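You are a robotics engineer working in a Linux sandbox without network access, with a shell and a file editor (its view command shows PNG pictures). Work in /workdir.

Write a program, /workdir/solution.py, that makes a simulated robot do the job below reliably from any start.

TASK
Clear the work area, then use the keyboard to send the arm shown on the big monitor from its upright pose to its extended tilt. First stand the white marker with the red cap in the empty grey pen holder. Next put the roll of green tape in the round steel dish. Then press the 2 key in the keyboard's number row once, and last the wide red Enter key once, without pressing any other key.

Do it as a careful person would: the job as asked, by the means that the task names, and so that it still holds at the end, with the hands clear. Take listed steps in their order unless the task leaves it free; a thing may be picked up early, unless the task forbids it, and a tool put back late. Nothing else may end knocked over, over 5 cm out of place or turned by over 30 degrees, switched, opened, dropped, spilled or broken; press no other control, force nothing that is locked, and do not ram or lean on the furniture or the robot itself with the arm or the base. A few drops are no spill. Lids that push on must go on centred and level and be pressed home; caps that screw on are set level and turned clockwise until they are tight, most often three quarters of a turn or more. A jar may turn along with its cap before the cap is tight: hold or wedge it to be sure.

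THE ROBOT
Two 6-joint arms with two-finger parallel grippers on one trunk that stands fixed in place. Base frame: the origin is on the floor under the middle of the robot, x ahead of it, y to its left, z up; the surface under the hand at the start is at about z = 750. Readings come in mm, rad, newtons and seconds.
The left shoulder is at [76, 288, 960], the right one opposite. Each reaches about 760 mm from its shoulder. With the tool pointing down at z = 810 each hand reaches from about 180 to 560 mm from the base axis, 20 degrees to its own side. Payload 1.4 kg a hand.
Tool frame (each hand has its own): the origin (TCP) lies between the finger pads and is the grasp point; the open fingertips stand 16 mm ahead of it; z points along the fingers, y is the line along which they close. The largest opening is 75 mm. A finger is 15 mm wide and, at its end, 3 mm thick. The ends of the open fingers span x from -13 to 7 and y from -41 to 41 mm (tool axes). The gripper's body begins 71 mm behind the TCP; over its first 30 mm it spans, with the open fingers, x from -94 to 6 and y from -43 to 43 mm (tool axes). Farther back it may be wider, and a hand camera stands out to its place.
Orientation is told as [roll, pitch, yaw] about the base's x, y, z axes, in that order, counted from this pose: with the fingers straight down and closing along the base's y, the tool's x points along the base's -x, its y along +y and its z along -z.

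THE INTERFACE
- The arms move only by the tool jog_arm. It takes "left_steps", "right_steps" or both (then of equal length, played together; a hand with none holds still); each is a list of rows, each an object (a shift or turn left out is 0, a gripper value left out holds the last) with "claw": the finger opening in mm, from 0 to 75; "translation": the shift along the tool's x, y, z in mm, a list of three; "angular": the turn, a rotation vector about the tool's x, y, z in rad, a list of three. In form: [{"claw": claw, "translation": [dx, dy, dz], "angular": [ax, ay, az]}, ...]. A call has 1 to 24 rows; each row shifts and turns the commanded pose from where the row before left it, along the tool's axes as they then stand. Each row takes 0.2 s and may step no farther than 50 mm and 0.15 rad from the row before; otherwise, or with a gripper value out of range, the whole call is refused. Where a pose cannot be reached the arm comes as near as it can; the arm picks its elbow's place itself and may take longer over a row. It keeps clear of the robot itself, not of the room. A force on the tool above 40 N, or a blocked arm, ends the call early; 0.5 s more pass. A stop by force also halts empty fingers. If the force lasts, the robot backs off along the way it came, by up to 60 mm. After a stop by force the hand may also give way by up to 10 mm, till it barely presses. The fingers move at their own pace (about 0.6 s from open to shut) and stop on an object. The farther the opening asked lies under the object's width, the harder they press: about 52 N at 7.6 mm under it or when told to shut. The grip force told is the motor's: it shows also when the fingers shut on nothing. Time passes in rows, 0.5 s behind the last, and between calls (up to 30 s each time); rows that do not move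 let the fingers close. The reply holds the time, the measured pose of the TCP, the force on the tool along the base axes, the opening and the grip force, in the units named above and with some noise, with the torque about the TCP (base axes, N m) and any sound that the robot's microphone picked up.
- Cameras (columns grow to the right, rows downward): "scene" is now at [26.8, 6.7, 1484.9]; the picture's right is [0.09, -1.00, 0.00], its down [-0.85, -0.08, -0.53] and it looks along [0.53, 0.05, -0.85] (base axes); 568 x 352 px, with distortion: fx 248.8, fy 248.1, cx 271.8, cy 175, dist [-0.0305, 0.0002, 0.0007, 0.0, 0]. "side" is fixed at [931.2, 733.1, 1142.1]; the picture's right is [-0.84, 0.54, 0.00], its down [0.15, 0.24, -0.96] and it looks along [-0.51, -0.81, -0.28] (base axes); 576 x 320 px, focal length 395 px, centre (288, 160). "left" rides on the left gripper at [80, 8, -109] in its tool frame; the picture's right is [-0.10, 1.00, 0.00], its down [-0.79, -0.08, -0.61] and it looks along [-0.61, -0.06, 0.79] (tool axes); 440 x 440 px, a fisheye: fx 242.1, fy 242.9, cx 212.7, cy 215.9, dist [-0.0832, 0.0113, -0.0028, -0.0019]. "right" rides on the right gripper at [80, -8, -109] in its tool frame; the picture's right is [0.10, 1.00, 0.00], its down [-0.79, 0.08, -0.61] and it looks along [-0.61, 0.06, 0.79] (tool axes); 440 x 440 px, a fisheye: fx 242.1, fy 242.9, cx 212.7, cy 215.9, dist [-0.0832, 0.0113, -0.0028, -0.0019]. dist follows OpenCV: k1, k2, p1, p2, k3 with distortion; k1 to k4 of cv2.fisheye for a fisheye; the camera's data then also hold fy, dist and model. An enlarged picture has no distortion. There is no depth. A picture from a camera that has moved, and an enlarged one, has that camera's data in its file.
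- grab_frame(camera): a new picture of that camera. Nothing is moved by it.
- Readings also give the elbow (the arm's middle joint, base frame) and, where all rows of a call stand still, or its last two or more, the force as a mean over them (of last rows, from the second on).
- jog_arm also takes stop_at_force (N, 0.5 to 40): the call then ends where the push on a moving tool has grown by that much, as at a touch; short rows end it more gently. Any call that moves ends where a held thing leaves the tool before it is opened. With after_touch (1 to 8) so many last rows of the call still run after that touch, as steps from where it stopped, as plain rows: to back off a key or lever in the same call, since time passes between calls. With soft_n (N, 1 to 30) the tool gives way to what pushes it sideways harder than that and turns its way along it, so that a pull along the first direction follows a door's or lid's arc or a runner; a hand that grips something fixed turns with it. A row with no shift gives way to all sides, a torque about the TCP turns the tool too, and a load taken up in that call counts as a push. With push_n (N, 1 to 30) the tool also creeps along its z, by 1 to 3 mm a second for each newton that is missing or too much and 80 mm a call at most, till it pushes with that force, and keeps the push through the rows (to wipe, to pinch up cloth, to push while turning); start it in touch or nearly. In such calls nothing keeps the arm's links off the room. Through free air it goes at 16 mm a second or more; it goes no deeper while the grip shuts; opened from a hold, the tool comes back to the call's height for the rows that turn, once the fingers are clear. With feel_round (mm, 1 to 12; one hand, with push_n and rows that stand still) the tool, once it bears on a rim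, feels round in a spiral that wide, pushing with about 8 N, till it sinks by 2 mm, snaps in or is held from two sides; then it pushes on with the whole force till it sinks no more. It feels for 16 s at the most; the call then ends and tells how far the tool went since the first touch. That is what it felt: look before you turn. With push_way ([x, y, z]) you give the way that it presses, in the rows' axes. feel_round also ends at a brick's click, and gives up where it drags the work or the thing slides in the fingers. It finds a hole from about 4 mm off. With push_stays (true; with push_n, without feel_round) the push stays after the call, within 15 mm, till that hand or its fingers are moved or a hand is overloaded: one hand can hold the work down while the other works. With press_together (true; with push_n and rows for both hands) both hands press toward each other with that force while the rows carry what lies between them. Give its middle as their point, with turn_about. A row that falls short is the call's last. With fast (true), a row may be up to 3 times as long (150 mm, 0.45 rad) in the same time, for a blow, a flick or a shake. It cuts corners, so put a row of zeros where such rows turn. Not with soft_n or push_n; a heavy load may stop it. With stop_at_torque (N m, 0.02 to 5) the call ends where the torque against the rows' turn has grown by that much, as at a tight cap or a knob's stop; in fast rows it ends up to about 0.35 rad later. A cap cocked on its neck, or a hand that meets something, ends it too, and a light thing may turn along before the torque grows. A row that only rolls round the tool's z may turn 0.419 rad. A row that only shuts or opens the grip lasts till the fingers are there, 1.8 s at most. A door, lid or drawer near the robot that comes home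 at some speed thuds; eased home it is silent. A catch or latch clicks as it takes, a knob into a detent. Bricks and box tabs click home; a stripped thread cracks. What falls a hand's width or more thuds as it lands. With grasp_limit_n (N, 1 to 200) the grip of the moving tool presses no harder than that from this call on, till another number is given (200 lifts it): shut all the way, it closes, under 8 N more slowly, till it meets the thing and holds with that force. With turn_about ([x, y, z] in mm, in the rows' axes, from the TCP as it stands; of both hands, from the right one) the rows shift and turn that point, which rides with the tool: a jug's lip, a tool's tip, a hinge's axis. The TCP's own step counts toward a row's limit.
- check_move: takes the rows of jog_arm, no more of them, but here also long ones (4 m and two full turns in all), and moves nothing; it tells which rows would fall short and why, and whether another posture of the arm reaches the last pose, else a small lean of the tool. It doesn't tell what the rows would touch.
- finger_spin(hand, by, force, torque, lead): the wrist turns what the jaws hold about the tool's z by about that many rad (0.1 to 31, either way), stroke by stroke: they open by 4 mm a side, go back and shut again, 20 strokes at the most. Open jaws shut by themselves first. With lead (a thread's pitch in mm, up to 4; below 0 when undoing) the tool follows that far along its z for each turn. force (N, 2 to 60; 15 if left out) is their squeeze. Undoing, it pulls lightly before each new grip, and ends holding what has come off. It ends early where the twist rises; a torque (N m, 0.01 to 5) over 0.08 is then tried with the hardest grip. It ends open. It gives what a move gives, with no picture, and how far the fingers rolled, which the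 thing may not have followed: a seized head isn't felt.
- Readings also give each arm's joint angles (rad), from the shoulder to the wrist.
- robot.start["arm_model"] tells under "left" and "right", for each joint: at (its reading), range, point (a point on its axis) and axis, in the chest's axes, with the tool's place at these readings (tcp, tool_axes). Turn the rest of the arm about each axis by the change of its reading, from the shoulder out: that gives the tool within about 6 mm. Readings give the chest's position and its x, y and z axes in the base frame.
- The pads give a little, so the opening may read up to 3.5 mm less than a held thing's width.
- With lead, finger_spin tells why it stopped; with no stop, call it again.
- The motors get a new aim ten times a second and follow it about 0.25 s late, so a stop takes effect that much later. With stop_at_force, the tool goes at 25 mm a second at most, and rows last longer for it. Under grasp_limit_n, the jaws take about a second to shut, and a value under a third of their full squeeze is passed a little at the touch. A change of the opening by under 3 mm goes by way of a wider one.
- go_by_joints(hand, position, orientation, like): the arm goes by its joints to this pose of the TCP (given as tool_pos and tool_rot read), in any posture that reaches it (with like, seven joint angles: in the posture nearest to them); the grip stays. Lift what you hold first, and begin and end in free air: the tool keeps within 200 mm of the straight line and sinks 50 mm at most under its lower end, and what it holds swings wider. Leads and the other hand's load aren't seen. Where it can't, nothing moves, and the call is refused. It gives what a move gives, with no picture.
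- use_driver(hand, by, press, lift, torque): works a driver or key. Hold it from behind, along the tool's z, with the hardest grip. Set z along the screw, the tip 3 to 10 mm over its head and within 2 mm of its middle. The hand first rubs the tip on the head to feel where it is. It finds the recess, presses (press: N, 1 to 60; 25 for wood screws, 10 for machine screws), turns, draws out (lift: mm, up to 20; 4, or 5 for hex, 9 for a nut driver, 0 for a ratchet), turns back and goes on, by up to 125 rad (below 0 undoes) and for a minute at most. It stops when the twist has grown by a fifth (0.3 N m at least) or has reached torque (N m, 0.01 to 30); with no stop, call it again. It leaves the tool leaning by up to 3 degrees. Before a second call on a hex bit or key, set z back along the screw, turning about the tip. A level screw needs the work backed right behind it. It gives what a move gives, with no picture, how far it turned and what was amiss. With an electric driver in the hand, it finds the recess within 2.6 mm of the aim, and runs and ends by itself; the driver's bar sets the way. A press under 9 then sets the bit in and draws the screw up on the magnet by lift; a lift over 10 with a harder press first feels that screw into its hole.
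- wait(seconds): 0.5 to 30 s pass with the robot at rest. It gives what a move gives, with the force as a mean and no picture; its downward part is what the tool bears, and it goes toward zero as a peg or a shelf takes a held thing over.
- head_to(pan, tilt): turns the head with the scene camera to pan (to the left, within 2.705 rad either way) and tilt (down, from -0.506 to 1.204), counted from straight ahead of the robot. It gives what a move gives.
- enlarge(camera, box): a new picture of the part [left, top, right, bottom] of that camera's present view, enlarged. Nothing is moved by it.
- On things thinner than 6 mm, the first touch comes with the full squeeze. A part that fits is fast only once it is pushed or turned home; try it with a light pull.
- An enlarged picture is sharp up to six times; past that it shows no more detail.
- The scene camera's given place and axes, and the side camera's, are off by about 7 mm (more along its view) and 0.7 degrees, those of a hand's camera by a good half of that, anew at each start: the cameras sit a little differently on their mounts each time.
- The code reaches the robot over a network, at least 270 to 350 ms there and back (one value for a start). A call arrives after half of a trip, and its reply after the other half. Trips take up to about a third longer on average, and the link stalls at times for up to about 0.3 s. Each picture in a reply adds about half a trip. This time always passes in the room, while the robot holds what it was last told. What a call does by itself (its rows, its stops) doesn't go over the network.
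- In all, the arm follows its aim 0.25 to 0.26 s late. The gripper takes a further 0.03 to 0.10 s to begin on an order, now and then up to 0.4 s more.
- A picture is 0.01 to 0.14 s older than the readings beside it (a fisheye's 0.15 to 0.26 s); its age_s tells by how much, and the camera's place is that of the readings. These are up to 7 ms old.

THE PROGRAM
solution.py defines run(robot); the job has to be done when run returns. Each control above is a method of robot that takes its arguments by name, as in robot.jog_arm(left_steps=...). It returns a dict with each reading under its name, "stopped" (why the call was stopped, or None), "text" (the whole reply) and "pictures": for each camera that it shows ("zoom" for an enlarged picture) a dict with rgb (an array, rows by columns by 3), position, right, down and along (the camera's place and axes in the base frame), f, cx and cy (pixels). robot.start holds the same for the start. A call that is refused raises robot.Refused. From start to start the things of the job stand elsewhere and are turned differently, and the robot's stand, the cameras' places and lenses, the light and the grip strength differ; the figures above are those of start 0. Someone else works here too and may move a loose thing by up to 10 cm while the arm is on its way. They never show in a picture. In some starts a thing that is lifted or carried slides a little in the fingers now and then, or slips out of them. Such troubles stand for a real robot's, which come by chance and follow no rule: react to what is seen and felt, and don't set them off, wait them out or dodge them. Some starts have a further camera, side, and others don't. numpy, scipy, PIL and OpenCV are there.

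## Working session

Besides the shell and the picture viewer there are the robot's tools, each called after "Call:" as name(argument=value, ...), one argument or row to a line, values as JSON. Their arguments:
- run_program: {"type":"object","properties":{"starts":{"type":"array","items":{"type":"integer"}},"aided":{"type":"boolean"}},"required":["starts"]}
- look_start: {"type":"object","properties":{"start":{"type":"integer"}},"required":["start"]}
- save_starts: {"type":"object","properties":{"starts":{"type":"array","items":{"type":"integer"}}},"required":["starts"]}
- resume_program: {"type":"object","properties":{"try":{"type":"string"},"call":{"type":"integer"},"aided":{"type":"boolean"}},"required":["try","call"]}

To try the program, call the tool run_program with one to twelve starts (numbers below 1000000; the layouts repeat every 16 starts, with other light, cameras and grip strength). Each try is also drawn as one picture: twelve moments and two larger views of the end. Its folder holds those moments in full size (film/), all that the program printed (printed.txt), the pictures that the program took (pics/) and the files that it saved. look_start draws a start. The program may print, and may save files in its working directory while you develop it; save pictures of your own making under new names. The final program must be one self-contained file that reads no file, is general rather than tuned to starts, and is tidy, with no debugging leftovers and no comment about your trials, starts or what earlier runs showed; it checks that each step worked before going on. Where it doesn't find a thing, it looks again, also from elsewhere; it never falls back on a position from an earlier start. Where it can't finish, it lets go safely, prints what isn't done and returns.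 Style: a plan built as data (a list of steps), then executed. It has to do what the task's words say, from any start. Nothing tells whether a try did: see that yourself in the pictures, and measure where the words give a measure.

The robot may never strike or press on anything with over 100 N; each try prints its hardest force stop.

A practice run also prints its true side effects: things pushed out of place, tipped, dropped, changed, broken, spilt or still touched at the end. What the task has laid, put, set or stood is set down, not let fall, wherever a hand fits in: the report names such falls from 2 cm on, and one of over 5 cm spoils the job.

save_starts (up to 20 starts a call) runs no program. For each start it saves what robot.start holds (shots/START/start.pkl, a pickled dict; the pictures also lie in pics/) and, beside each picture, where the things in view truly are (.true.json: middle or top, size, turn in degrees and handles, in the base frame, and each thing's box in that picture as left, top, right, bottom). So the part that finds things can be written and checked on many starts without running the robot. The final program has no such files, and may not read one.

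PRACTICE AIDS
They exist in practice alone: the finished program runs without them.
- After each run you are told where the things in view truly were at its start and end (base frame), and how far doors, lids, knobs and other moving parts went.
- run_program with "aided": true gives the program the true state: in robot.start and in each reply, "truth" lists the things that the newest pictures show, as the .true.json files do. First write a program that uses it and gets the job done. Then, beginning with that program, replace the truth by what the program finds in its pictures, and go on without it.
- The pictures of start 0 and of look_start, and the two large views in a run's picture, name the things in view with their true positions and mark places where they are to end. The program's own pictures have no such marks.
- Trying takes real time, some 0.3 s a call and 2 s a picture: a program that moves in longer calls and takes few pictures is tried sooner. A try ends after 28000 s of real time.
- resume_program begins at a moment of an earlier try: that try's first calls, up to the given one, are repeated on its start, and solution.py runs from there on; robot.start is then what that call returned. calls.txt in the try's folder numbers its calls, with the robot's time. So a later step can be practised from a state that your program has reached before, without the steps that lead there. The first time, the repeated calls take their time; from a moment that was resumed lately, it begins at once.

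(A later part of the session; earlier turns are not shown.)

Call:
run_program(
  starts=[118,124,125,126,127],
)

```text
start 118: the program ran to its end; ended at 348 s after 206 calls; force stops 0; side effects: none; picture: runs/041_start118/film.png
truly, at the start (base frame, mm): marker pen middle [702.0, -226.0, 759.0], turned 28.0 degrees; pen holder middle [543.0, -305.0, 797.0], turned 150.0 degrees; insulating tape middle [632.0, 70.0, 775.0], turned -45.0 degrees; steel parts dish middle [463.0, 237.0, 771.0], turned -45.0 degrees; two key middle [265.0, 260.0, 786.0], slid to -0.0 (shut 0.0, open 4.0); enter key middle [391.0, 80.0, 783.0], slid to -0.0 (shut 0.0, open 4.0); f four key middle [323.0, 237.0, 788.0], slid to -0.0 (shut 0.0, open 4.0); f five key middle [343.0, 217.0, 788.0], slid to -0.0 (shut 0.0, open 4.0); f three key middle [310.0, 250.0, 788.0], slid to -0.0 (shut 0.0, open 4.0); f six key middle [357.0, 203.0, 788.0], slid to -0.0 (shut 0.0, open 4.0); f two key middle [296.0, 264.0, 788.0], slid to -0.0 (shut 0.0, open 4.0); tissue middle [403.0, 360.0, 750.0], its own corners [[327.0, 353.0, 750.0], [420.0, 286.0, 750.0], [479.0, 366.0, 750.0], [386.0, 434.0, 750.0]], 100% lying open; phone middle [425.0, 366.0, 754.0], turned -36.0 degrees; f seven key middle [370.0, 190.0, 788.0], slid to -0.0 (shut 0.0, open 4.0); f one key middle [283.0, 277.0, 788.0], slid to -0.0 (shut 0.0, open 4.0); five key middle [306.0, 219.0, 786.0], slid to -0.0 (shut 0.0, open 4.0)
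truly, at the end (base frame, mm): marker pen middle [538.0, -303.0, 821.0], turned 66.0 degrees; pen holder middle [543.0, -305.0, 797.0], turned 150.0 degrees; insulating tape middle [466.0, 236.0, 773.0], turned -15.0 degrees; steel parts dish middle [463.0, 237.0, 771.0], turned -45.0 degrees; two key middle [265.0, 260.0, 786.0], slid to -0.0 (shut 0.0, open 4.0); enter key middle [391.0, 80.0, 783.0], slid to -0.0 (shut 0.0, open 4.0); crumpled tissue middle [340.0, 407.0, 764.0], its own corners [[293.0, 381.0, 750.0], [366.0, 367.0, 752.0], [390.0, 424.0, 753.0], [312.0, 454.0, 754.0]], 82% lying open; charging lead middle [348.0, 637.0, 769.0]; escape key middle [256.0, 304.0, 788.0], slid to -0.0 (shut 0.0, open 4.0); spare lead middle [375.0, 628.0, 767.0]; backtick key middle [238.0, 287.0, 786.0], slid to -0.0 (shut 0.0, open 4.0); phone middle [406.0, 524.0, 756.0], turned -15.0 degrees; one key middle [252.0, 273.0, 786.0], slid to -0.0 (shut 0.0, open 4.0); tab key middle [228.0, 270.0, 784.0], slid to -0.0 (shut 0.0, open 4.0); f one key middle [283.0, 277.0, 788.0], slid to -0.0 (shut 0.0, open 4.0); caps lock key middle [216.0, 255.0, 783.0], slid to -0.0 (shut 0.0, open 4.0)
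truly, parts that move: two key slides from 0 (shut) to 4 (open) mm: -0 at the start, -0 to -0 on the way, -0 at the end; enter key slides from 0 (shut) to 4 (open) mm: -0 at the start, -0 to -0 on the way, -0 at the end; f four key slides from 0 (shut) to 4 (open) mm: -0 at the start, -0 to -0 on the way, -0 at the end; f five key slides from 0 (shut) to 4 (open) mm: -0 at the start, -0 to -0 on the way, -0 at the end; f three key slides from 0 (shut) to 4 (open) mm: -0 at the start, -0 to -0 on the way, -0 at the end; f six key slides from 0 (shut) to 4 (open) mm: -0 at the start, -0 to -0 on the way, -0 at the end; f two key slides from 0 (shut) to 4 (open) mm: -0 at the start, -0 to -0 on the way, -0 at the end; f seven key slides from 0 (shut) to 4 (open) mm: -0 at the start, -0 to -0 on the way, -0 at the end
Done: find the things and calibrate the arms
Done: stand the marker in the pen holder
Done: put the tape in the dish
Done: press the 2 key
Done: press the Enter key

start 124: the program ran to its end; ended at 356 s after 198 calls; force stops 0; side effects: none; picture: runs/041_start124/film.png
truly, at the start (base frame, mm): marker pen middle [470.0, -180.0, 759.0], turned 91.0 degrees; pen holder middle [417.0, -64.0, 797.0], turned 94.0 degrees; insulating tape middle [596.0, 3.0, 775.0], turned -90.0 degrees; steel parts dish middle [595.0, 240.0, 771.0], turned -90.0 degrees; two key middle [471.0, 396.0, 786.0], slid to -0.0 (shut 0.0, open 4.0); enter key middle [433.0, 180.0, 783.0], slid to -0.0 (shut 0.0, open 4.0); nut middle [375.0, -515.0, 754.0], turned -90.0 degrees; washer middle [420.0, -520.0, 751.0], turned -90.0 degrees; bolt middle [300.0, -520.0, 759.0], turned -10.0 degrees; nut middle [385.0, -545.0, 754.0], turned -70.0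 degrees; washer middle [440.0, -550.0, 751.0], turned -90.0 degrees; left arrow key middle [395.0, 144.0, 780.0], slid to -0.0 (shut 0.0, open 4.0); right ctrl key middle [395.0, 170.0, 780.0], slid to -0.0 (shut 0.0, open 4.0); down arrow key middle [395.0, 125.0, 780.0], slid to -0.0 (shut 0.0, open 4.0); menu key middle [395.0, 194.0, 780.0], slid to -0.0 (shut 0.0, open 4.0); right arrow key middle [395.0, 106.0, 780.0], slid to -0.0 (shut 0.0, open 4.0)
truly, at the end (base frame, mm): marker pen middle [416.0, -62.0, 821.0], turned 69.0 degrees; pen holder middle [417.0, -64.0, 797.0], turned 94.0 degrees; insulating tape middle [594.0, 240.0, 773.0], turned -60.0 degrees; steel parts dish middle [595.0, 240.0, 771.0], turned -90.0 degrees; two key middle [471.0, 396.0, 786.0], slid to -0.0 (shut 0.0, open 4.0); enter key middle [433.0, 180.0, 783.0], slid to -0.0 (shut 0.0, open 4.0); bolt middle [290.0, -555.0, 759.0], turned 7.0 degrees; bolt middle [300.0, -520.0, 759.0], turned -10.0 degrees; nut middle [375.0, -515.0, 754.0], turned -90.0 degrees; function key middle [395.0, 408.0, 780.0], slid to -0.0 (shut 0.0, open 4.0); nut middle [385.0, -545.0, 754.0], turned -70.0 degrees; shift key middle [414.0, 422.0, 782.0], slid to -0.0 (shut 0.0, open 4.0); alt key middle [395.0, 384.0, 780.0], slid to -0.0 (shut 0.0, open 4.0); test disc middle [385.0, -700.0, 822.0], turned to -0.0 degrees (shut 0.0, open 360.0); letter z key middle [414.0, 391.0, 781.0], slid to -0.0 (shut 0.0, open 4.0); caps lock key middle [433.0, 427.0, 783.0], slid to -0.0 (shut 0.0, open 4.0)
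truly, parts that move: two key slides from 0 (shut) to 4 (open) mm: -0 at the start, -0 to -0 on the way, -0 at the end; enter key slides from 0 (shut) to 4 (open) mm: -0 at the start, -0 to -0 on the way, -0 at the end; left arrow key slides from 0 (shut) to 4 (open) mm: -0 at the start, -0 to -0 on the way, -0 at the end; right ctrl key slides from 0 (shut) to 4 (open) mm: -0 at the start, -0 to -0 on the way, -0 at the end; down arrow key slides from 0 (shut) to 4 (open) mm: -0 at the start, -0 to -0 on the way, -0 at the end; menu key slides from 0 (shut) to 4 (open) mm: -0 at the start, -0 to -0 on the way, -0 at the end; right arrow key slides from 0 (shut) to 4 (open) mm: -0 at the start, -0 to -0 on the way, -0 at the end; ctrl key slides from 0 (shut) to 4 (open) mm: -0 at the start, -0 to -0 on the way, -0 at the end
Done: find the things and calibrate the arms
Done: stand the marker in the pen holder
Done: put the tape in the dish
Done: press the 2 key
Done: press the Enter key

start 125: the program ran to its end; ended at 324 s after 199 calls; force stops 0; side effects: none; picture: runs/041_start125/film.png
truly, at the start (base frame, mm): marker pen middle [496.0, -147.0, 759.0], turned -28.0 degrees; pen holder middle [352.0, -133.0, 797.0], turned -3.0 degrees; insulating tape middle [646.0, 3.0, 775.0], turned -90.0 degrees; steel parts dish middle [674.0, 255.0, 771.0], turned -179.0 degrees; two key middle [521.0, 396.0, 786.0], slid to -0.0 (shut 0.0, open 4.0); enter key middle [483.0, 180.0, 783.0], slid to -0.0 (shut 0.0, open 4.0); nut middle [425.0, -515.0, 754.0], turned -90.0 degrees; bolt middle [350.0, -520.0, 759.0], turned -10.0 degrees; washer middle [470.0, -520.0, 751.0], turned -90.0 degrees; nut middle [435.0, -545.0, 754.0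], turned -70.0 degrees; bolt middle [340.0, -555.0, 759.0], turned 7.0 degrees; washer middle [490.0, -550.0, 751.0], turned -90.0 degrees; run switch middle [417.0, -611.0, 794.0], turned to -22.0 degrees (shut -22.0, open 22.0); down arrow key middle [445.0, 125.0, 780.0], slid to -0.0 (shut 0.0, open 4.0); left arrow key middle [445.0, 144.0, 780.0], slid to -0.0 (shut 0.0, open 4.0); right arrow key middle [445.0, 106.0, 780.0], slid to -0.0 (shut 0.0, open 4.0)
truly, at the end (base frame, mm): marker pen middle [349.0, -139.0, 821.0], turned 91.0 degrees; pen holder middle [352.0, -133.0, 797.0], turned -3.0 degrees; insulating tape middle [666.0, 251.0, 773.0], turned -74.0 degrees; steel parts dish middle [674.0, 255.0, 771.0], turned -179.0 degrees; two key middle [521.0, 396.0, 786.0], slid to -0.0 (shut 0.0, open 4.0); enter key middle [483.0, 180.0, 783.0], slid to -0.0 (shut 0.0, open 4.0); bolt middle [340.0, -555.0, 759.0], turned 7.0 degrees; bolt middle [350.0, -520.0, 759.0], turned -10.0 degrees; run switch middle [417.0, -611.0, 794.0], turned to -22.0 degrees (shut -22.0, open 22.0); nut middle [425.0, -515.0, 754.0], turned -90.0 degrees; ctrl key middle [445.0, 432.0, 780.0], slid to -0.0 (shut 0.0, open 4.0); test disc middle [435.0, -700.0, 822.0], turned to -0.0 degrees (shut 0.0, open 360.0); nut middle [435.0, -545.0, 754.0], turned -70.0 degrees; function key middle [445.0, 408.0, 780.0], slid to -0.0 (shut 0.0, open 4.0); motor test jig middle [435.0, -660.0, 780.0], turned -90.0 degrees; shift key middle [464.0, 422.0, 782.0], slid to -0.0 (shut 0.0, open 4.0)
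truly, parts that move: two key slides from 0 (shut) to 4 (open) mm: -0 at the start, -0 to -0 on the way, -0 at the end; enter key slides from 0 (shut) to 4 (open) mm: -0 at the start, -0 to -0 on the way, -0 at the end; run switch turns from -22 (shut) to 22 (open) degrees: -22 at the start, -22 to -22 on the way, -22 at the end; down arrow key slides from 0 (shut) to 4 (open) mm: -0 at the start, -0 to -0 on the way, -0 at the end; left arrow key slides from 0 (shut) to 4 (open) mm: -0 at the start, -0 to -0 on the way, -0 at the end; right arrow key slides from 0 (shut) to 4 (open) mm: -0 at the start, -0 to -0 on the way, -0 at the end; ctrl key slides from 0 (shut) to 4 (open) mm: -0 at the start, -0 to -0 on the way, -0 at the end; function key slides from 0 (shut) to 4 (open) mm: -0 at the start, -0 to -0 on the way, -0 at the end
Done: find the things and calibrate the arms
Done: stand the marker in the pen holder
Done: put the tape in the dish
Done: press the 2 key
Done: press the Enter key

start 126: the program ran to its end; ended at 377 s after 210 calls; force stops 0; side effects: none; picture: runs/041_start126/film.png
truly, at the start (base frame, mm): marker pen middle [394.0, -325.0, 759.0], turned -60.0 degrees; pen holder middle [530.0, -293.0, 797.0], turned -15.0 degrees; insulating tape middle [646.0, -47.0, 775.0], turned -90.0 degrees; steel parts dish middle [645.0, 190.0, 771.0], turned -90.0 degrees; two key middle [521.0, 346.0, 786.0], slid to -0.0 (shut 0.0, open 4.0); enter key middle [483.0, 129.0, 783.0], slid to -0.0 (shut 0.0, open 4.0); space key middle [445.0, 263.0, 781.0], slid to -0.0 (shut 0.0, open 4.0); alt key middle [445.0, 334.0, 780.0], slid to -0.0 (shut 0.0, open 4.0); function key middle [445.0, 358.0, 780.0],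 slid to -0.0 (shut 0.0, open 4.0); letter c key middle [464.0, 303.0, 781.0], slid to -0.0 (shut 0.0, open 4.0); letter v key middle [464.0, 284.0, 781.0], slid to -0.0 (shut 0.0, open 4.0); letter x key middle [464.0, 322.0, 781.0], slid to -0.0 (shut 0.0, open 4.0); letter b key middle [464.0, 265.0, 781.0], slid to -0.0 (shut 0.0, open 4.0); letter z key middle [464.0, 341.0, 781.0], slid to -0.0 (shut 0.0, open 4.0); ctrl key middle [445.0, 382.0, 780.0], slid to -0.0 (shut 0.0, open 4.0); letter n key middle [464.0, 246.0, 781.0], slid to -0.0 (shut 0.0, open 4.0)
truly, at the end (base frame, mm): marker pen middle [531.0, -294.0, 821.0], turned 177.0 degrees; pen holder middle [530.0, -293.0, 797.0], turned -15.0 degrees; insulating tape middle [636.0, 189.0, 773.0], turned -78.0 degrees; steel parts dish middle [645.0, 190.0, 771.0], turned -90.0 degrees; enter key middle [483.0, 129.0, 783.0], slid to -0.0 (shut 0.0, open 4.0); bolt middle [350.0, -570.0, 759.0], turned -10.0 degrees; bolt middle [340.0, -605.0, 759.0], turned 7.0 degrees; run switch middle [417.0, -661.0, 794.0], turned to -22.0 degrees (shut -22.0, open 22.0); nut middle [425.0, -565.0, 754.0], turned -90.0 degrees; nut middle [435.0, -595.0, 754.0], turned -70.0 degrees; shift key middle [464.0, 372.0, 782.0], slid to -0.0 (shut 0.0, open 4.0); washer middle [470.0, -570.0, 751.0], turned -90.0 degrees; test disc middle [435.0, -750.0, 822.0], turned to -0.0 degrees (shut 0.0, open 360.0); motor test jig middle [435.0, -710.0, 780.0], turned -90.0 degrees; washer middle [490.0, -600.0, 751.0], turned -90.0 degrees; letter c key middle [464.0, 303.0, 781.0], slid to -0.0 (shut 0.0, open 4.0)
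truly, parts that move: two key slides from 0 (shut) to 4 (open) mm: -0 at the start, -0 to -0 on the way, -0 at the end; enter key slides from 0 (shut) to 4 (open) mm: -0 at the start, -0 to -0 on the way, -0 at the end; space key slides from 0 (shut) to 4 (open) mm: -0 at the start, -0 to -0 on the way, -0 at the end; alt key slides from 0 (shut) to 4 (open) mm: -0 at the start, -0 to -0 on the way, -0 at the end; function key slides from 0 (shut) to 4 (open) mm: -0 at the start, -0 to -0 on the way, -0 at the end; letter c key slides from 0 (shut) to 4 (open) mm: -0 at the start, -0 to -0 on the way, -0 at the end; letter v key slides from 0 (shut) to 4 (open) mm: -0 at the start, -0 to -0 on the way, -0 at the end; letter x key slides from 0 (shut) to 4 (open) mm: -0 at the start, -0 to -0 on the way, -0 at the end
Done: find the things and calibrate the arms
Done: stand the marker in the pen holder
Done: put the tape in the dish
Done: press the 2 key
Done: press the Enter key

start 127: the program ran to its end; ended at 364 s after 212 calls; force stops 0; side effects: none; picture: runs/041_start127/film.png
truly, at the start (base frame, mm): marker pen middle [488.0, -380.0, 759.0], turned -29.0 degrees; pen holder middle [377.0, -139.0, 797.0], turned -93.0 degrees; insulating tape middle [646.0, -47.0, 775.0], turned -90.0 degrees; steel parts dish middle [645.0, 190.0, 771.0], turned -90.0 degrees; two key middle [521.0, 346.0, 786.0], slid to -0.0 (shut 0.0, open 4.0); enter key middle [483.0, 130.0, 783.0], slid to -0.0 (shut 0.0, open 4.0); nut middle [425.0, -565.0, 754.0], turned -90.0 degrees; bolt middle [350.0, -570.0, 759.0], turned -10.0 degrees; washer middle [470.0, -570.0, 751.0], turned -90.0 degrees; nut middle [435.0, -595.0, 754.0], turned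 -70.0 degrees; menu key middle [445.0, 144.0, 780.0], slid to -0.0 (shut 0.0, open 4.0); right ctrl key middle [445.0, 120.0, 780.0], slid to -0.0 (shut 0.0, open 4.0); system key middle [445.0, 168.0, 780.0], slid to -0.0 (shut 0.0, open 4.0); left arrow key middle [445.0, 94.0, 780.0], slid to -0.0 (shut 0.0, open 4.0); down arrow key middle [445.0, 75.0, 780.0], slid to -0.0 (shut 0.0, open 4.0); right alt key middle [445.0, 191.0, 780.0], slid to -0.0 (shut 0.0, open 4.0)
truly, at the end (base frame, mm): marker pen middle [378.0, -138.0, 821.0], turned 111.0 degrees; pen holder middle [377.0, -139.0, 797.0], turned -93.0 degrees; insulating tape middle [643.0, 187.0, 773.0], turned -79.0 degrees; steel parts dish middle [645.0, 190.0, 771.0], turned -90.0 degrees; two key middle [521.0, 346.0, 786.0], slid to -0.0 (shut 0.0, open 4.0); enter key middle [483.0, 130.0, 783.0], slid to -0.0 (shut 0.0, open 4.0); bolt middle [350.0, -570.0, 759.0], turned -10.0 degrees; bolt middle [340.0, -605.0, 759.0], turned 7.0 degrees; nut middle [425.0, -565.0, 754.0], turned -90.0 degrees; nut middle [435.0, -595.0, 754.0], turned -70.0 degrees; ctrl key middle [445.0, 382.0, 780.0], slid to -0.0 (shut 0.0, open 4.0); washer middle [470.0, -570.0, 751.0], turned -90.0 degrees; function key middle [445.0, 358.0, 780.0], slid to -0.0 (shut 0.0, open 4.0); test disc middle [435.0, -750.0, 822.0], turned to -0.0 degrees (shut 0.0, open 360.0); shift key middle [464.0, 372.0, 782.0], slid to -0.0 (shut 0.0, open 4.0); motor test jig middle [435.0, -710.0, 780.0], turned -90.0 degrees
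truly, parts that move: two key slides from 0 (shut) to 4 (open) mm: -0 at the start, -0 to -0 on the way, -0 at the end; enter key slides from 0 (shut) to 4 (open) mm: -0 at the start, -0 to -0 on the way, -0 at the end; menu key slides from 0 (shut) to 4 (open) mm: -0 at the start, -0 to -0 on the way, -0 at the end; right ctrl key slides from 0 (shut) to 4 (open) mm: -0 at the start, -0 to -0 on the way, -0 at the end; system key slides from 0 (shut) to 4 (open) mm: -0 at the start, -0 to -0 on the way, -0 at the end; left arrow key slides from 0 (shut) to 4 (open) mm: -0 at the start, -0 to -0 on the way, -0 at the end; down arrow key slides from 0 (shut) to 4 (open) mm: -0 at the start, -0 to -0 on the way, -0 at the end; right alt key slides from 0 (shut) to 4 (open) mm: -0 at the start, -0 to -0 on the way, -0 at the end
Done: find the things and calibrate the arms
Done: stand the marker in the pen holder
Done: put the tape in the dish
Done: press the 2 key
Done: press the Enter key
```

Call:
run_program(
  starts=[128,129,130,131,132,133],
)

```text
start 128: the program ran to its end; ended at 403 s after 230 calls; force stops 0; side effects: none; picture: runs/042_start128/film.png
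truly, at the start (base frame, mm): marker pen middle [580.0, -308.0, 759.0], turned 16.0 degrees; pen holder middle [494.0, -173.0, 797.0], turned -54.0 degrees; insulating tape middle [696.0, -47.0, 775.0], turned -90.0 degrees; steel parts dish middle [695.0, 190.0, 771.0], turned -90.0 degrees; two key middle [571.0, 346.0, 786.0], slid to -0.0 (shut 0.0, open 4.0); enter key middle [533.0, 130.0, 783.0], slid to -0.0 (shut 0.0, open 4.0); bolt middle [400.0, -570.0, 759.0], turned -10.0 degrees; alt key middle [495.0, 334.0, 780.0], slid to -0.0 (shut 0.0, open 4.0); space key middle [495.0, 263.0, 781.0], slid to -0.0 (shut 0.0, open 4.0); function key middle [495.0, 358.0, 780.0], slid to -0.0 (shut 0.0, open 4.0); letter c key middle [514.0, 303.0, 781.0], slid to -0.0 (shut 0.0, open 4.0); letter v key middle [514.0, 284.0, 781.0], slid to -0.0 (shut 0.0, open 4.0); letter x key middle [514.0, 322.0, 781.0], slid to -0.0 (shut 0.0, open 4.0); bolt middle [390.0, -605.0, 759.0], turned 7.0 degrees; letter b key middle [514.0, 265.0, 781.0], slid to -0.0 (shut 0.0, open 4.0); letter z key middle [514.0, 341.0, 781.0], slid to -0.0 (shut 0.0, open 4.0)
truly, at the end (base frame, mm): marker pen middle [491.0, -173.0, 821.0], turned 83.0 degrees; pen holder middle [494.0, -173.0, 797.0], turned -54.0 degrees; insulating tape middle [693.0, 190.0, 773.0], turned -105.0 degrees; steel parts dish middle [695.0, 190.0, 771.0], turned -90.0 degrees; two key middle [571.0, 346.0, 786.0], slid to -0.0 (shut 0.0, open 4.0); enter key middle [533.0, 130.0, 783.0], slid to -0.0 (shut 0.0, open 4.0); bolt middle [400.0, -570.0, 759.0], turned -10.0 degrees; bolt middle [390.0, -605.0, 759.0], turned 7.0 degrees; run switch middle [467.0, -661.0, 794.0], turned to -22.0 degrees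 (shut -22.0, open 22.0); nut middle [475.0, -565.0, 754.0], turned -90.0 degrees; nut middle [485.0, -595.0, 754.0], turned -70.0 degrees; test disc middle [485.0, -750.0, 822.0], turned to -0.0 degrees (shut 0.0, open 360.0); motor test jig middle [485.0, -710.0, 780.0], turned -90.0 degrees; washer middle [520.0, -570.0, 751.0], turned -90.0 degrees; washer middle [540.0, -600.0, 751.0], turned -90.0 degrees; tab key middle [552.0, 380.0, 784.0], slid to -0.0 (shut 0.0, open 4.0)
truly, parts that move: two key slides from 0 (shut) to 4 (open) mm: -0 at the start, -0 to -0 on the way, -0 at the end; enter key slides from 0 (shut) to 4 (open) mm: -0 at the start, -0 to -0 on the way, -0 at the end; alt key slides from 0 (shut) to 4 (open) mm: -0 at the start, -0 to -0 on the way, -0 at the end; space key slides from 0 (shut) to 4 (open) mm: -0 at the start, -0 to -0 on the way, -0 at the end; function key slides from 0 (shut) to 4 (open) mm: -0 at the start, -0 to -0 on the way, -0 at the end; letter c key slides from 0 (shut) to 4 (open) mm: -0 at the start, -0 to -0 on the way, -0 at the end; letter v key slides from 0 (shut) to 4 (open) mm: -0 at the start, -0 to -0 on the way, -0 at the end; letter x key slides from 0 (shut) to 4 (open) mm: -0 at the start, -0 to -0 on the way, -0 at the end
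Done: find the things and calibrate the arms
Done: stand the marker in the pen holder
Done: put the tape in the dish
Done: press the 2 key
Done: press the Enter key

start 129: the program ran to its end; ended at 334 s after 202 calls; force stops 0; side effects: none; picture: runs/042_start129/film.png
truly, at the start (base frame, mm): marker pen middle [461.0, -404.0, 759.0], turned -37.0 degrees; pen holder middle [357.0, -206.0, 797.0], turned 172.0 degrees; insulating tape middle [646.0, -47.0, 775.0], turned -90.0 degrees; steel parts dish middle [645.0, 190.0, 771.0], turned -90.0 degrees; two key middle [521.0, 346.0, 786.0], slid to -0.0 (shut 0.0, open 4.0); enter key middle [483.0, 130.0, 783.0], slid to -0.0 (shut 0.0, open 4.0); alt key middle [445.0, 334.0, 780.0], slid to -0.0 (shut 0.0, open 4.0); space key middle [445.0, 263.0, 781.0], slid to -0.0 (shut 0.0, open 4.0); letter c key middle [464.0, 303.0, 781.0], slid to -0.0 (shut 0.0, open 4.0); letter x key middle [464.0, 322.0, 781.0], slid to -0.0 (shut 0.0, open 4.0); letter v key middle [464.0, 284.0, 781.0], slid to -0.0 (shut 0.0, open 4.0); function key middle [445.0, 358.0, 780.0], slid to -0.0 (shut 0.0, open 4.0); letter z key middle [464.0, 341.0, 781.0], slid to -0.0 (shut 0.0, open 4.0); letter b key middle [464.0, 265.0, 781.0], slid to -0.0 (shut 0.0, open 4.0); letter d key middle [483.0, 313.0, 783.0], slid to -0.0 (shut 0.0, open 4.0); letter f key middle [483.0, 294.0, 783.0], slid to -0.0 (shut 0.0, open 4.0)
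truly, at the end (base frame, mm): marker pen middle [357.0, -205.0, 821.0], turned 76.0 degrees; pen holder middle [357.0, -206.0, 797.0], turned 172.0 degrees; insulating tape middle [641.0, 190.0, 773.0], turned -79.0 degrees; steel parts dish middle [645.0, 190.0, 771.0], turned -90.0 degrees; two key middle [521.0, 346.0, 786.0], slid to -0.0 (shut 0.0, open 4.0); enter key middle [483.0, 130.0, 783.0], slid to -0.0 (shut 0.0, open 4.0); bolt middle [350.0, -570.0, 759.0], turned -10.0 degrees; bolt middle [340.0, -605.0, 759.0], turned 7.0 degrees; run switch middle [417.0, -661.0, 794.0], turned to -22.0 degrees (shut -22.0, open 22.0); nut middle [425.0, -565.0, 754.0], turned -90.0 degrees; nut middle [435.0, -595.0, 754.0], turned -70.0 degrees; washer middle [470.0, -570.0, 751.0], turned -90.0 degrees; shift key middle [464.0, 372.0, 782.0], slid to -0.0 (shut 0.0, open 4.0); test disc middle [435.0, -750.0, 822.0], turned to -0.0 degrees (shut 0.0, open 360.0); motor test jig middle [435.0, -710.0, 780.0], turned -90.0 degrees; washer middle [490.0, -600.0, 751.0], turned -90.0 degrees
truly, parts that move: two key slides from 0 (shut) to 4 (open) mm: -0 at the start, -0 to -0 on the way, -0 at the end; enter key slides from 0 (shut) to 4 (open) mm: -0 at the start, -0 to -0 on the way, -0 at the end; alt key slides from 0 (shut) to 4 (open) mm: -0 at the start, -0 to -0 on the way, -0 at the end; space key slides from 0 (shut) to 4 (open) mm: -0 at the start, -0 to -0 on the way, -0 at the end; letter c key slides from 0 (shut) to 4 (open) mm: -0 at the start, -0 to -0 on the way, -0 at the end; letter x key slides from 0 (shut) to 4 (open) mm: -0 at the start, -0 to -0 on the way, -0 at the end; letter v key slides from 0 (shut) to 4 (open) mm: -0 at the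 start, -0 to -0 on the way, -0 at the end; function key slides from 0 (shut) to 4 (open) mm: -0 at the start, -0 to -0 on the way, -0 at the end
Done: find the things and calibrate the arms
Done: stand the marker in the pen holder
Done: put the tape in the dish
Done: press the 2 key
Done: press the Enter key

start 130: the program ran to its end; ended at 328 s after 197 calls; force stops 0; side effects: none; picture: runs/042_start130/film.png
truly, at the start (base frame, mm): marker pen middle [528.0, -340.0, 759.0], turned -47.0 degrees; pen holder middle [509.0, -90.0, 797.0], turned -75.0 degrees; insulating tape middle [646.0, 3.0, 775.0], turned -90.0 degrees; steel parts dish middle [645.0, 240.0, 771.0], turned -90.0 degrees; two key middle [521.0, 396.0, 786.0], slid to -0.0 (shut 0.0, open 4.0); enter key middle [483.0, 180.0, 783.0], slid to -0.0 (shut 0.0, open 4.0); bolt middle [350.0, -520.0, 759.0], turned -10.0 degrees; bolt middle [340.0, -555.0, 759.0], turned 7.0 degrees; nut middle [425.0, -515.0, 754.0], turned -90.0 degrees; run switch middle [417.0, -611.0, 794.0], turned to -22.0 degrees (shut -22.0, open 22.0); nut middle [435.0, -545.0, 754.0], turned -70.0 degrees; washer middle [470.0, -520.0, 751.0], turned -90.0 degrees; washer middle [490.0, -550.0, 751.0], turned -90.0 degrees; motor test jig middle [435.0, -660.0, 780.0], turned -90.0 degrees; test disc middle [435.0, -700.0, 822.0], turned to -0.0 degrees (shut 0.0, open 360.0); supply lead middle [620.0, -531.0, 753.0]
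truly, at the end (base frame, mm): marker pen middle [507.0, -92.0, 821.0], turned 92.0 degrees; pen holder middle [509.0, -90.0, 797.0], turned -75.0 degrees; insulating tape middle [642.0, 240.0, 773.0], turned -75.0 degrees; steel parts dish middle [645.0, 240.0, 771.0], turned -90.0 degrees; two key middle [521.0, 396.0, 786.0], slid to -0.0 (shut 0.0, open 4.0); enter key middle [483.0, 180.0, 783.0], slid to -0.0 (shut 0.0, open 4.0); bolt middle [340.0, -555.0, 759.0], turned 7.0 degrees; bolt middle [350.0, -520.0, 759.0], turned -10.0 degrees; nut middle [425.0, -515.0, 754.0], turned -90.0 degrees; nut middle [435.0, -545.0, 754.0], turned -70.0 degrees; ctrl key middle [445.0, 432.0, 780.0], slid to -0.0 (shut 0.0, open 4.0); test disc middle [435.0, -700.0, 822.0], turned to -0.0 degrees (shut 0.0, open 360.0); function key middle [445.0, 408.0, 780.0], slid to -0.0 (shut 0.0, open 4.0); motor test jig middle [435.0, -660.0, 780.0], turned -90.0 degrees; shift key middle [464.0, 422.0, 782.0], slid to -0.0 (shut 0.0, open 4.0); alt key middle [445.0, 384.0, 780.0], slid to -0.0 (shut 0.0, open 4.0)
truly, parts that move: two key slides from 0 (shut) to 4 (open) mm: -0 at the start, -0 to -0 on the way, -0 at the end; enter key slides from 0 (shut) to 4 (open) mm: -0 at the start, -0 to -0 on the way, -0 at the end; run switch turns from -22 (shut) to 22 (open) degrees: -22 at the start, -22 to -22 on the way, -22 at the end; test disc turns from 0 (shut) to 360 (open) degrees: -0 at the start, -0 to -0 on the way, -0 at the end; ctrl key slides from 0 (shut) to 4 (open) mm: -0 at the start, -0 to -0 on the way, -0 at the end; function key slides from 0 (shut) to 4 (open) mm: -0 at the start, -0 to -0 on the way, -0 at the end; shift key slides from 0 (shut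) to 4 (open) mm: -0 at the start, -0 to -0 on the way, -0 at the end; letter b key slides from 0 (shut) to 4 (open) mm: -0 at the start, -0 to -0 on the way, -0 at the end
Done: find the things and calibrate the arms
Done: stand the marker in the pen holder
Done: put the tape in the dish
Done: press the 2 key
Done: press the Enter key

start 131: the program ran to its end; ended at 351 s after 208 calls; force stops 0; side effects: none; picture: runs/042_start131/film.png
truly, at the start (base frame, mm): marker pen middle [444.0, -394.0, 759.0], turned -110.0 degrees; pen holder middle [392.0, -169.0, 797.0], turned 46.0 degrees; insulating tape middle [646.0, -47.0, 775.0], turned -90.0 degrees; steel parts dish middle [645.0, 190.0, 771.0], turned -90.0 degrees; two key middle [521.0, 346.0, 786.0], slid to -0.0 (shut 0.0, open 4.0); enter key middle [483.0, 130.0, 783.0], slid to -0.0 (shut 0.0, open 4.0); alt key middle [445.0, 334.0, 780.0], slid to -0.0 (shut 0.0, open 4.0); space key middle [445.0, 263.0, 781.0], slid to -0.0 (shut 0.0, open 4.0); letter c key middle [464.0, 303.0, 781.0], slid to -0.0 (shut 0.0, open 4.0); letter v key middle [464.0, 284.0, 781.0], slid to -0.0 (shut 0.0, open 4.0); letter x key middle [464.0, 322.0, 781.0], slid to -0.0 (shut 0.0, open 4.0); letter b key middle [464.0, 265.0, 781.0], slid to -0.0 (shut 0.0, open 4.0); function key middle [445.0, 358.0, 780.0], slid to -0.0 (shut 0.0, open 4.0); letter z key middle [464.0, 341.0, 781.0], slid to -0.0 (shut 0.0, open 4.0); letter f key middle [483.0, 294.0, 783.0], slid to -0.0 (shut 0.0, open 4.0); letter d key middle [483.0, 313.0, 783.0], slid to -0.0 (shut 0.0, open 4.0)
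truly, at the end (base frame, mm): marker pen middle [395.0, -171.0, 821.0], turned 80.0 degrees; pen holder middle [392.0, -169.0, 797.0], turned 46.0 degrees; insulating tape middle [642.0, 190.0, 773.0], turned -79.0 degrees; steel parts dish middle [645.0, 190.0, 771.0], turned -90.0 degrees; two key middle [521.0, 346.0, 786.0], slid to -0.0 (shut 0.0, open 4.0); enter key middle [483.0, 130.0, 783.0], slid to -0.0 (shut 0.0, open 4.0); bolt middle [350.0, -570.0, 759.0], turned -10.0 degrees; bolt middle [340.0, -605.0, 759.0], turned 7.0 degrees; ctrl key middle [445.0, 382.0, 780.0], slid to -0.0 (shut 0.0, open 4.0); function key middle [445.0, 358.0, 780.0], slid to -0.0 (shut 0.0, open 4.0); shift key middle [464.0, 372.0, 782.0], slid to -0.0 (shut 0.0, open 4.0); alt key middle [445.0, 334.0, 780.0], slid to -0.0 (shut 0.0, open 4.0); caps lock key middle [483.0, 377.0, 783.0], slid to -0.0 (shut 0.0, open 4.0); letter z key middle [464.0, 341.0, 781.0], slid to -0.0 (shut 0.0, open 4.0); letter a key middle [483.0, 351.0, 783.0], slid to -0.0 (shut 0.0, open 4.0); test disc middle [435.0, -750.0, 822.0], turned to -0.0 degrees (shut 0.0, open 360.0)
truly, parts that move: two key slides from 0 (shut) to 4 (open) mm: -0 at the start, -0 to -0 on the way, -0 at the end; enter key slides from 0 (shut) to 4 (open) mm: -0 at the start, -0 to -0 on the way, -0 at the end; alt key slides from 0 (shut) to 4 (open) mm: -0 at the start, -0 to -0 on the way, -0 at the end; space key slides from 0 (shut) to 4 (open) mm: -0 at the start, -0 to -0 on the way, -0 at the end; letter c key slides from 0 (shut) to 4 (open) mm: -0 at the start, -0 to -0 on the way, -0 at the end; letter v key slides from 0 (shut) to 4 (open) mm: -0 at the start, -0 to -0 on the way, -0 at the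 end; letter x key slides from 0 (shut) to 4 (open) mm: -0 at the start, -0 to -0 on the way, -0 at the end; letter b key slides from 0 (shut) to 4 (open) mm: -0 at the start, -0 to -0 on the way, -0 at the end
Done: find the things and calibrate the arms
Done: stand the marker in the pen holder
Done: put the tape in the dish
Done: press the 2 key
Done: press the Enter key

start 132: the program ran to its end; ended at 339 s after 201 calls; force stops 0; side effects: none; picture: runs/042_start132/film.png
truly, at the start (base frame, mm): marker pen middle [496.0, -200.0, 759.0], turned -94.0 degrees; pen holder middle [415.0, -69.0, 797.0], turned 99.0 degrees; insulating tape middle [646.0, 3.0, 775.0], turned -90.0 degrees; steel parts dish middle [645.0, 240.0, 771.0], turned -90.0 degrees; two key middle [521.0, 396.0, 786.0], slid to -0.0 (shut 0.0, open 4.0); enter key middle [483.0, 180.0, 783.0], slid to -0.0 (shut 0.0, open 4.0); nut middle [425.0, -515.0, 754.0], turned -90.0 degrees; bolt middle [350.0, -520.0, 759.0], turned -10.0 degrees; washer middle [470.0, -520.0, 751.0], turned -90.0 degrees; nut middle [435.0, -545.0, 754.0], turned -70.0 degrees; bolt middle [340.0, -555.0, 759.0], turned 7.0 degrees; washer middle [490.0, -550.0, 751.0], turned -90.0 degrees; menu key middle [445.0, 194.0, 780.0], slid to -0.0 (shut 0.0, open 4.0); system key middle [445.0, 218.0, 780.0], slid to -0.0 (shut 0.0, open 4.0); right ctrl key middle [445.0, 170.0, 780.0], slid to -0.0 (shut 0.0, open 4.0); right alt key middle [445.0, 241.0, 780.0], slid to -0.0 (shut 0.0, open 4.0)
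truly, at the end (base frame, mm): marker pen middle [416.0, -69.0, 821.0], turned 78.0 degrees; pen holder middle [415.0, -69.0, 797.0], turned 99.0 degrees; insulating tape middle [643.0, 239.0, 773.0], turned -74.0 degrees; steel parts dish middle [645.0, 240.0, 771.0], turned -90.0 degrees; two key middle [521.0, 396.0, 786.0], slid to -0.0 (shut 0.0, open 4.0); enter key middle [483.0, 180.0, 783.0], slid to -0.0 (shut 0.0, open 4.0); bolt middle [340.0, -555.0, 759.0], turned 7.0 degrees; bolt middle [350.0, -520.0, 759.0], turned -10.0 degrees; nut middle [425.0, -515.0, 754.0], turned -90.0 degrees; nut middle [435.0, -545.0, 754.0], turned -70.0 degrees; test disc middle [435.0, -700.0, 822.0], turned to -0.0 degrees (shut 0.0, open 360.0); shift key middle [464.0, 422.0, 782.0], slid to -0.0 (shut 0.0, open 4.0); motor test jig middle [435.0, -660.0, 780.0], turned -90.0 degrees; caps lock key middle [483.0, 427.0, 783.0], slid to -0.0 (shut 0.0, open 4.0); letter x key middle [464.0, 372.0, 781.0], slid to -0.0 (shut 0.0, open 4.0); washer middle [470.0, -520.0, 751.0], turned -90.0 degrees
truly, parts that move: two key slides from 0 (shut) to 4 (open) mm: -0 at the start, -0 to -0 on the way, -0 at the end; enter key slides from 0 (shut) to 4 (open) mm: -0 at the start, -0 to -0 on the way, -0 at the end; menu key slides from 0 (shut) to 4 (open) mm: -0 at the start, -0 to -0 on the way, -0 at the end; system key slides from 0 (shut) to 4 (open) mm: -0 at the start, -0 to -0 on the way, -0 at the end; right ctrl key slides from 0 (shut) to 4 (open) mm: -0 at the start, -0 to -0 on the way, -0 at the end; right alt key slides from 0 (shut) to 4 (open) mm: -0 at the start, -0 to -0 on the way, -0 at the end; run switch turns from -22 (shut) to 22 (open) degrees: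 -22 at the start, -22 to -22 on the way, -22 at the end; ctrl key slides from 0 (shut) to 4 (open) mm: -0 at the start, -0 to -0 on the way, -0 at the end
Done: find the things and calibrate the arms
Done: stand the marker in the pen holder
Done: put the tape in the dish
Done: press the 2 key
Done: press the Enter key

start 133: the program ran to its end; ended at 383 s after 221 calls; force stops 0; side effects: none; picture: runs/042_start133/film.png
truly, at the start (base frame, mm): marker pen middle [475.0, -342.0, 759.0], turned 149.0 degrees; pen holder middle [544.0, -209.0, 797.0], turned 7.0 degrees; insulating tape middle [646.0, 3.0, 775.0], turned -90.0 degrees; steel parts dish middle [645.0, 240.0, 771.0], turned -90.0 degrees; two key middle [521.0, 396.0, 786.0], slid to -0.0 (shut 0.0, open 4.0); enter key middle [483.0, 180.0, 783.0], slid to -0.0 (shut 0.0, open 4.0); space key middle [445.0, 313.0, 781.0], slid to -0.0 (shut 0.0, open 4.0); letter n key middle [464.0, 296.0, 781.0], slid to -0.0 (shut 0.0, open 4.0); letter b key middle [464.0, 315.0, 781.0], slid to -0.0 (shut 0.0, open 4.0); letter m key middle [464.0, 277.0, 781.0], slid to -0.0 (shut 0.0, open 4.0); letter v key middle [464.0, 334.0, 781.0], slid to -0.0 (shut 0.0, open 4.0); right alt key middle [445.0, 241.0, 780.0], slid to -0.0 (shut 0.0, open 4.0); comma key middle [464.0, 258.0, 781.0], slid to -0.0 (shut 0.0, open 4.0); letter h key middle [483.0, 306.0, 783.0], slid to -0.0 (shut 0.0, open 4.0); letter c key middle [464.0, 353.0, 781.0], slid to -0.0 (shut 0.0, open 4.0); letter j key middle [483.0, 287.0, 783.0], slid to -0.0 (shut 0.0, open 4.0)
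truly, at the end (base frame, mm): marker pen middle [544.0, -209.0, 821.0], turned 80.0 degrees; pen holder middle [544.0, -209.0, 797.0], turned 7.0 degrees; insulating tape middle [644.0, 241.0, 773.0], turned -74.0 degrees; steel parts dish middle [645.0, 240.0, 771.0], turned -90.0 degrees; two key middle [521.0, 396.0, 786.0], slid to -0.0 (shut 0.0, open 4.0); enter key middle [483.0, 180.0, 783.0], slid to -0.0 (shut 0.0, open 4.0); bolt middle [340.0, -555.0, 759.0], turned 7.0 degrees; bolt middle [350.0, -520.0, 759.0], turned -10.0 degrees; run switch middle [417.0, -611.0, 794.0], turned to -22.0 degrees (shut -22.0, open 22.0); ctrl key middle [445.0, 432.0, 780.0], slid to -0.0 (shut 0.0, open 4.0); nut middle [425.0, -515.0, 754.0], turned -90.0 degrees; function key middle [445.0, 408.0, 780.0], slid to -0.0 (shut 0.0, open 4.0); nut middle [435.0, -545.0, 754.0], turned -70.0 degrees; shift key middle [464.0, 422.0, 782.0], slid to -0.0 (shut 0.0, open 4.0); alt key middle [445.0, 384.0, 780.0], slid to -0.0 (shut 0.0, open 4.0); test disc middle [435.0, -700.0, 822.0], turned to -0.0 degrees (shut 0.0, open 360.0)
truly, parts that move: two key slides from 0 (shut) to 4 (open) mm: -0 at the start, -0 to -0 on the way, -0 at the end; enter key slides from 0 (shut) to 4 (open) mm: -0 at the start, -0 to -0 on the way, -0 at the end; space key slides from 0 (shut) to 4 (open) mm: -0 at the start, -0 to -0 on the way, -0 at the end; letter n key slides from 0 (shut) to 4 (open) mm: -0 at the start, -0 to -0 on the way, -0 at the end; letter b key slides from 0 (shut) to 4 (open) mm: -0 at the start, -0 to -0 on the way, -0 at the end; letter m key slides from 0 (shut) to 4 (open) mm: -0 at the start, -0 to -0 on the way, -0 at the end; letter v key slides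 from 0 (shut) to 4 (open) mm: -0 at the start, -0 to -0 on the way, -0 at the end; right alt key slides from 0 (shut) to 4 (open) mm: -0 at the start, -0 to -0 on the way, -0 at the end
Done: find the things and calibrate the arms
Done: stand the marker in the pen holder
Done: put the tape in the dish
Done: press the 2 key
Done: press the Enter key
```

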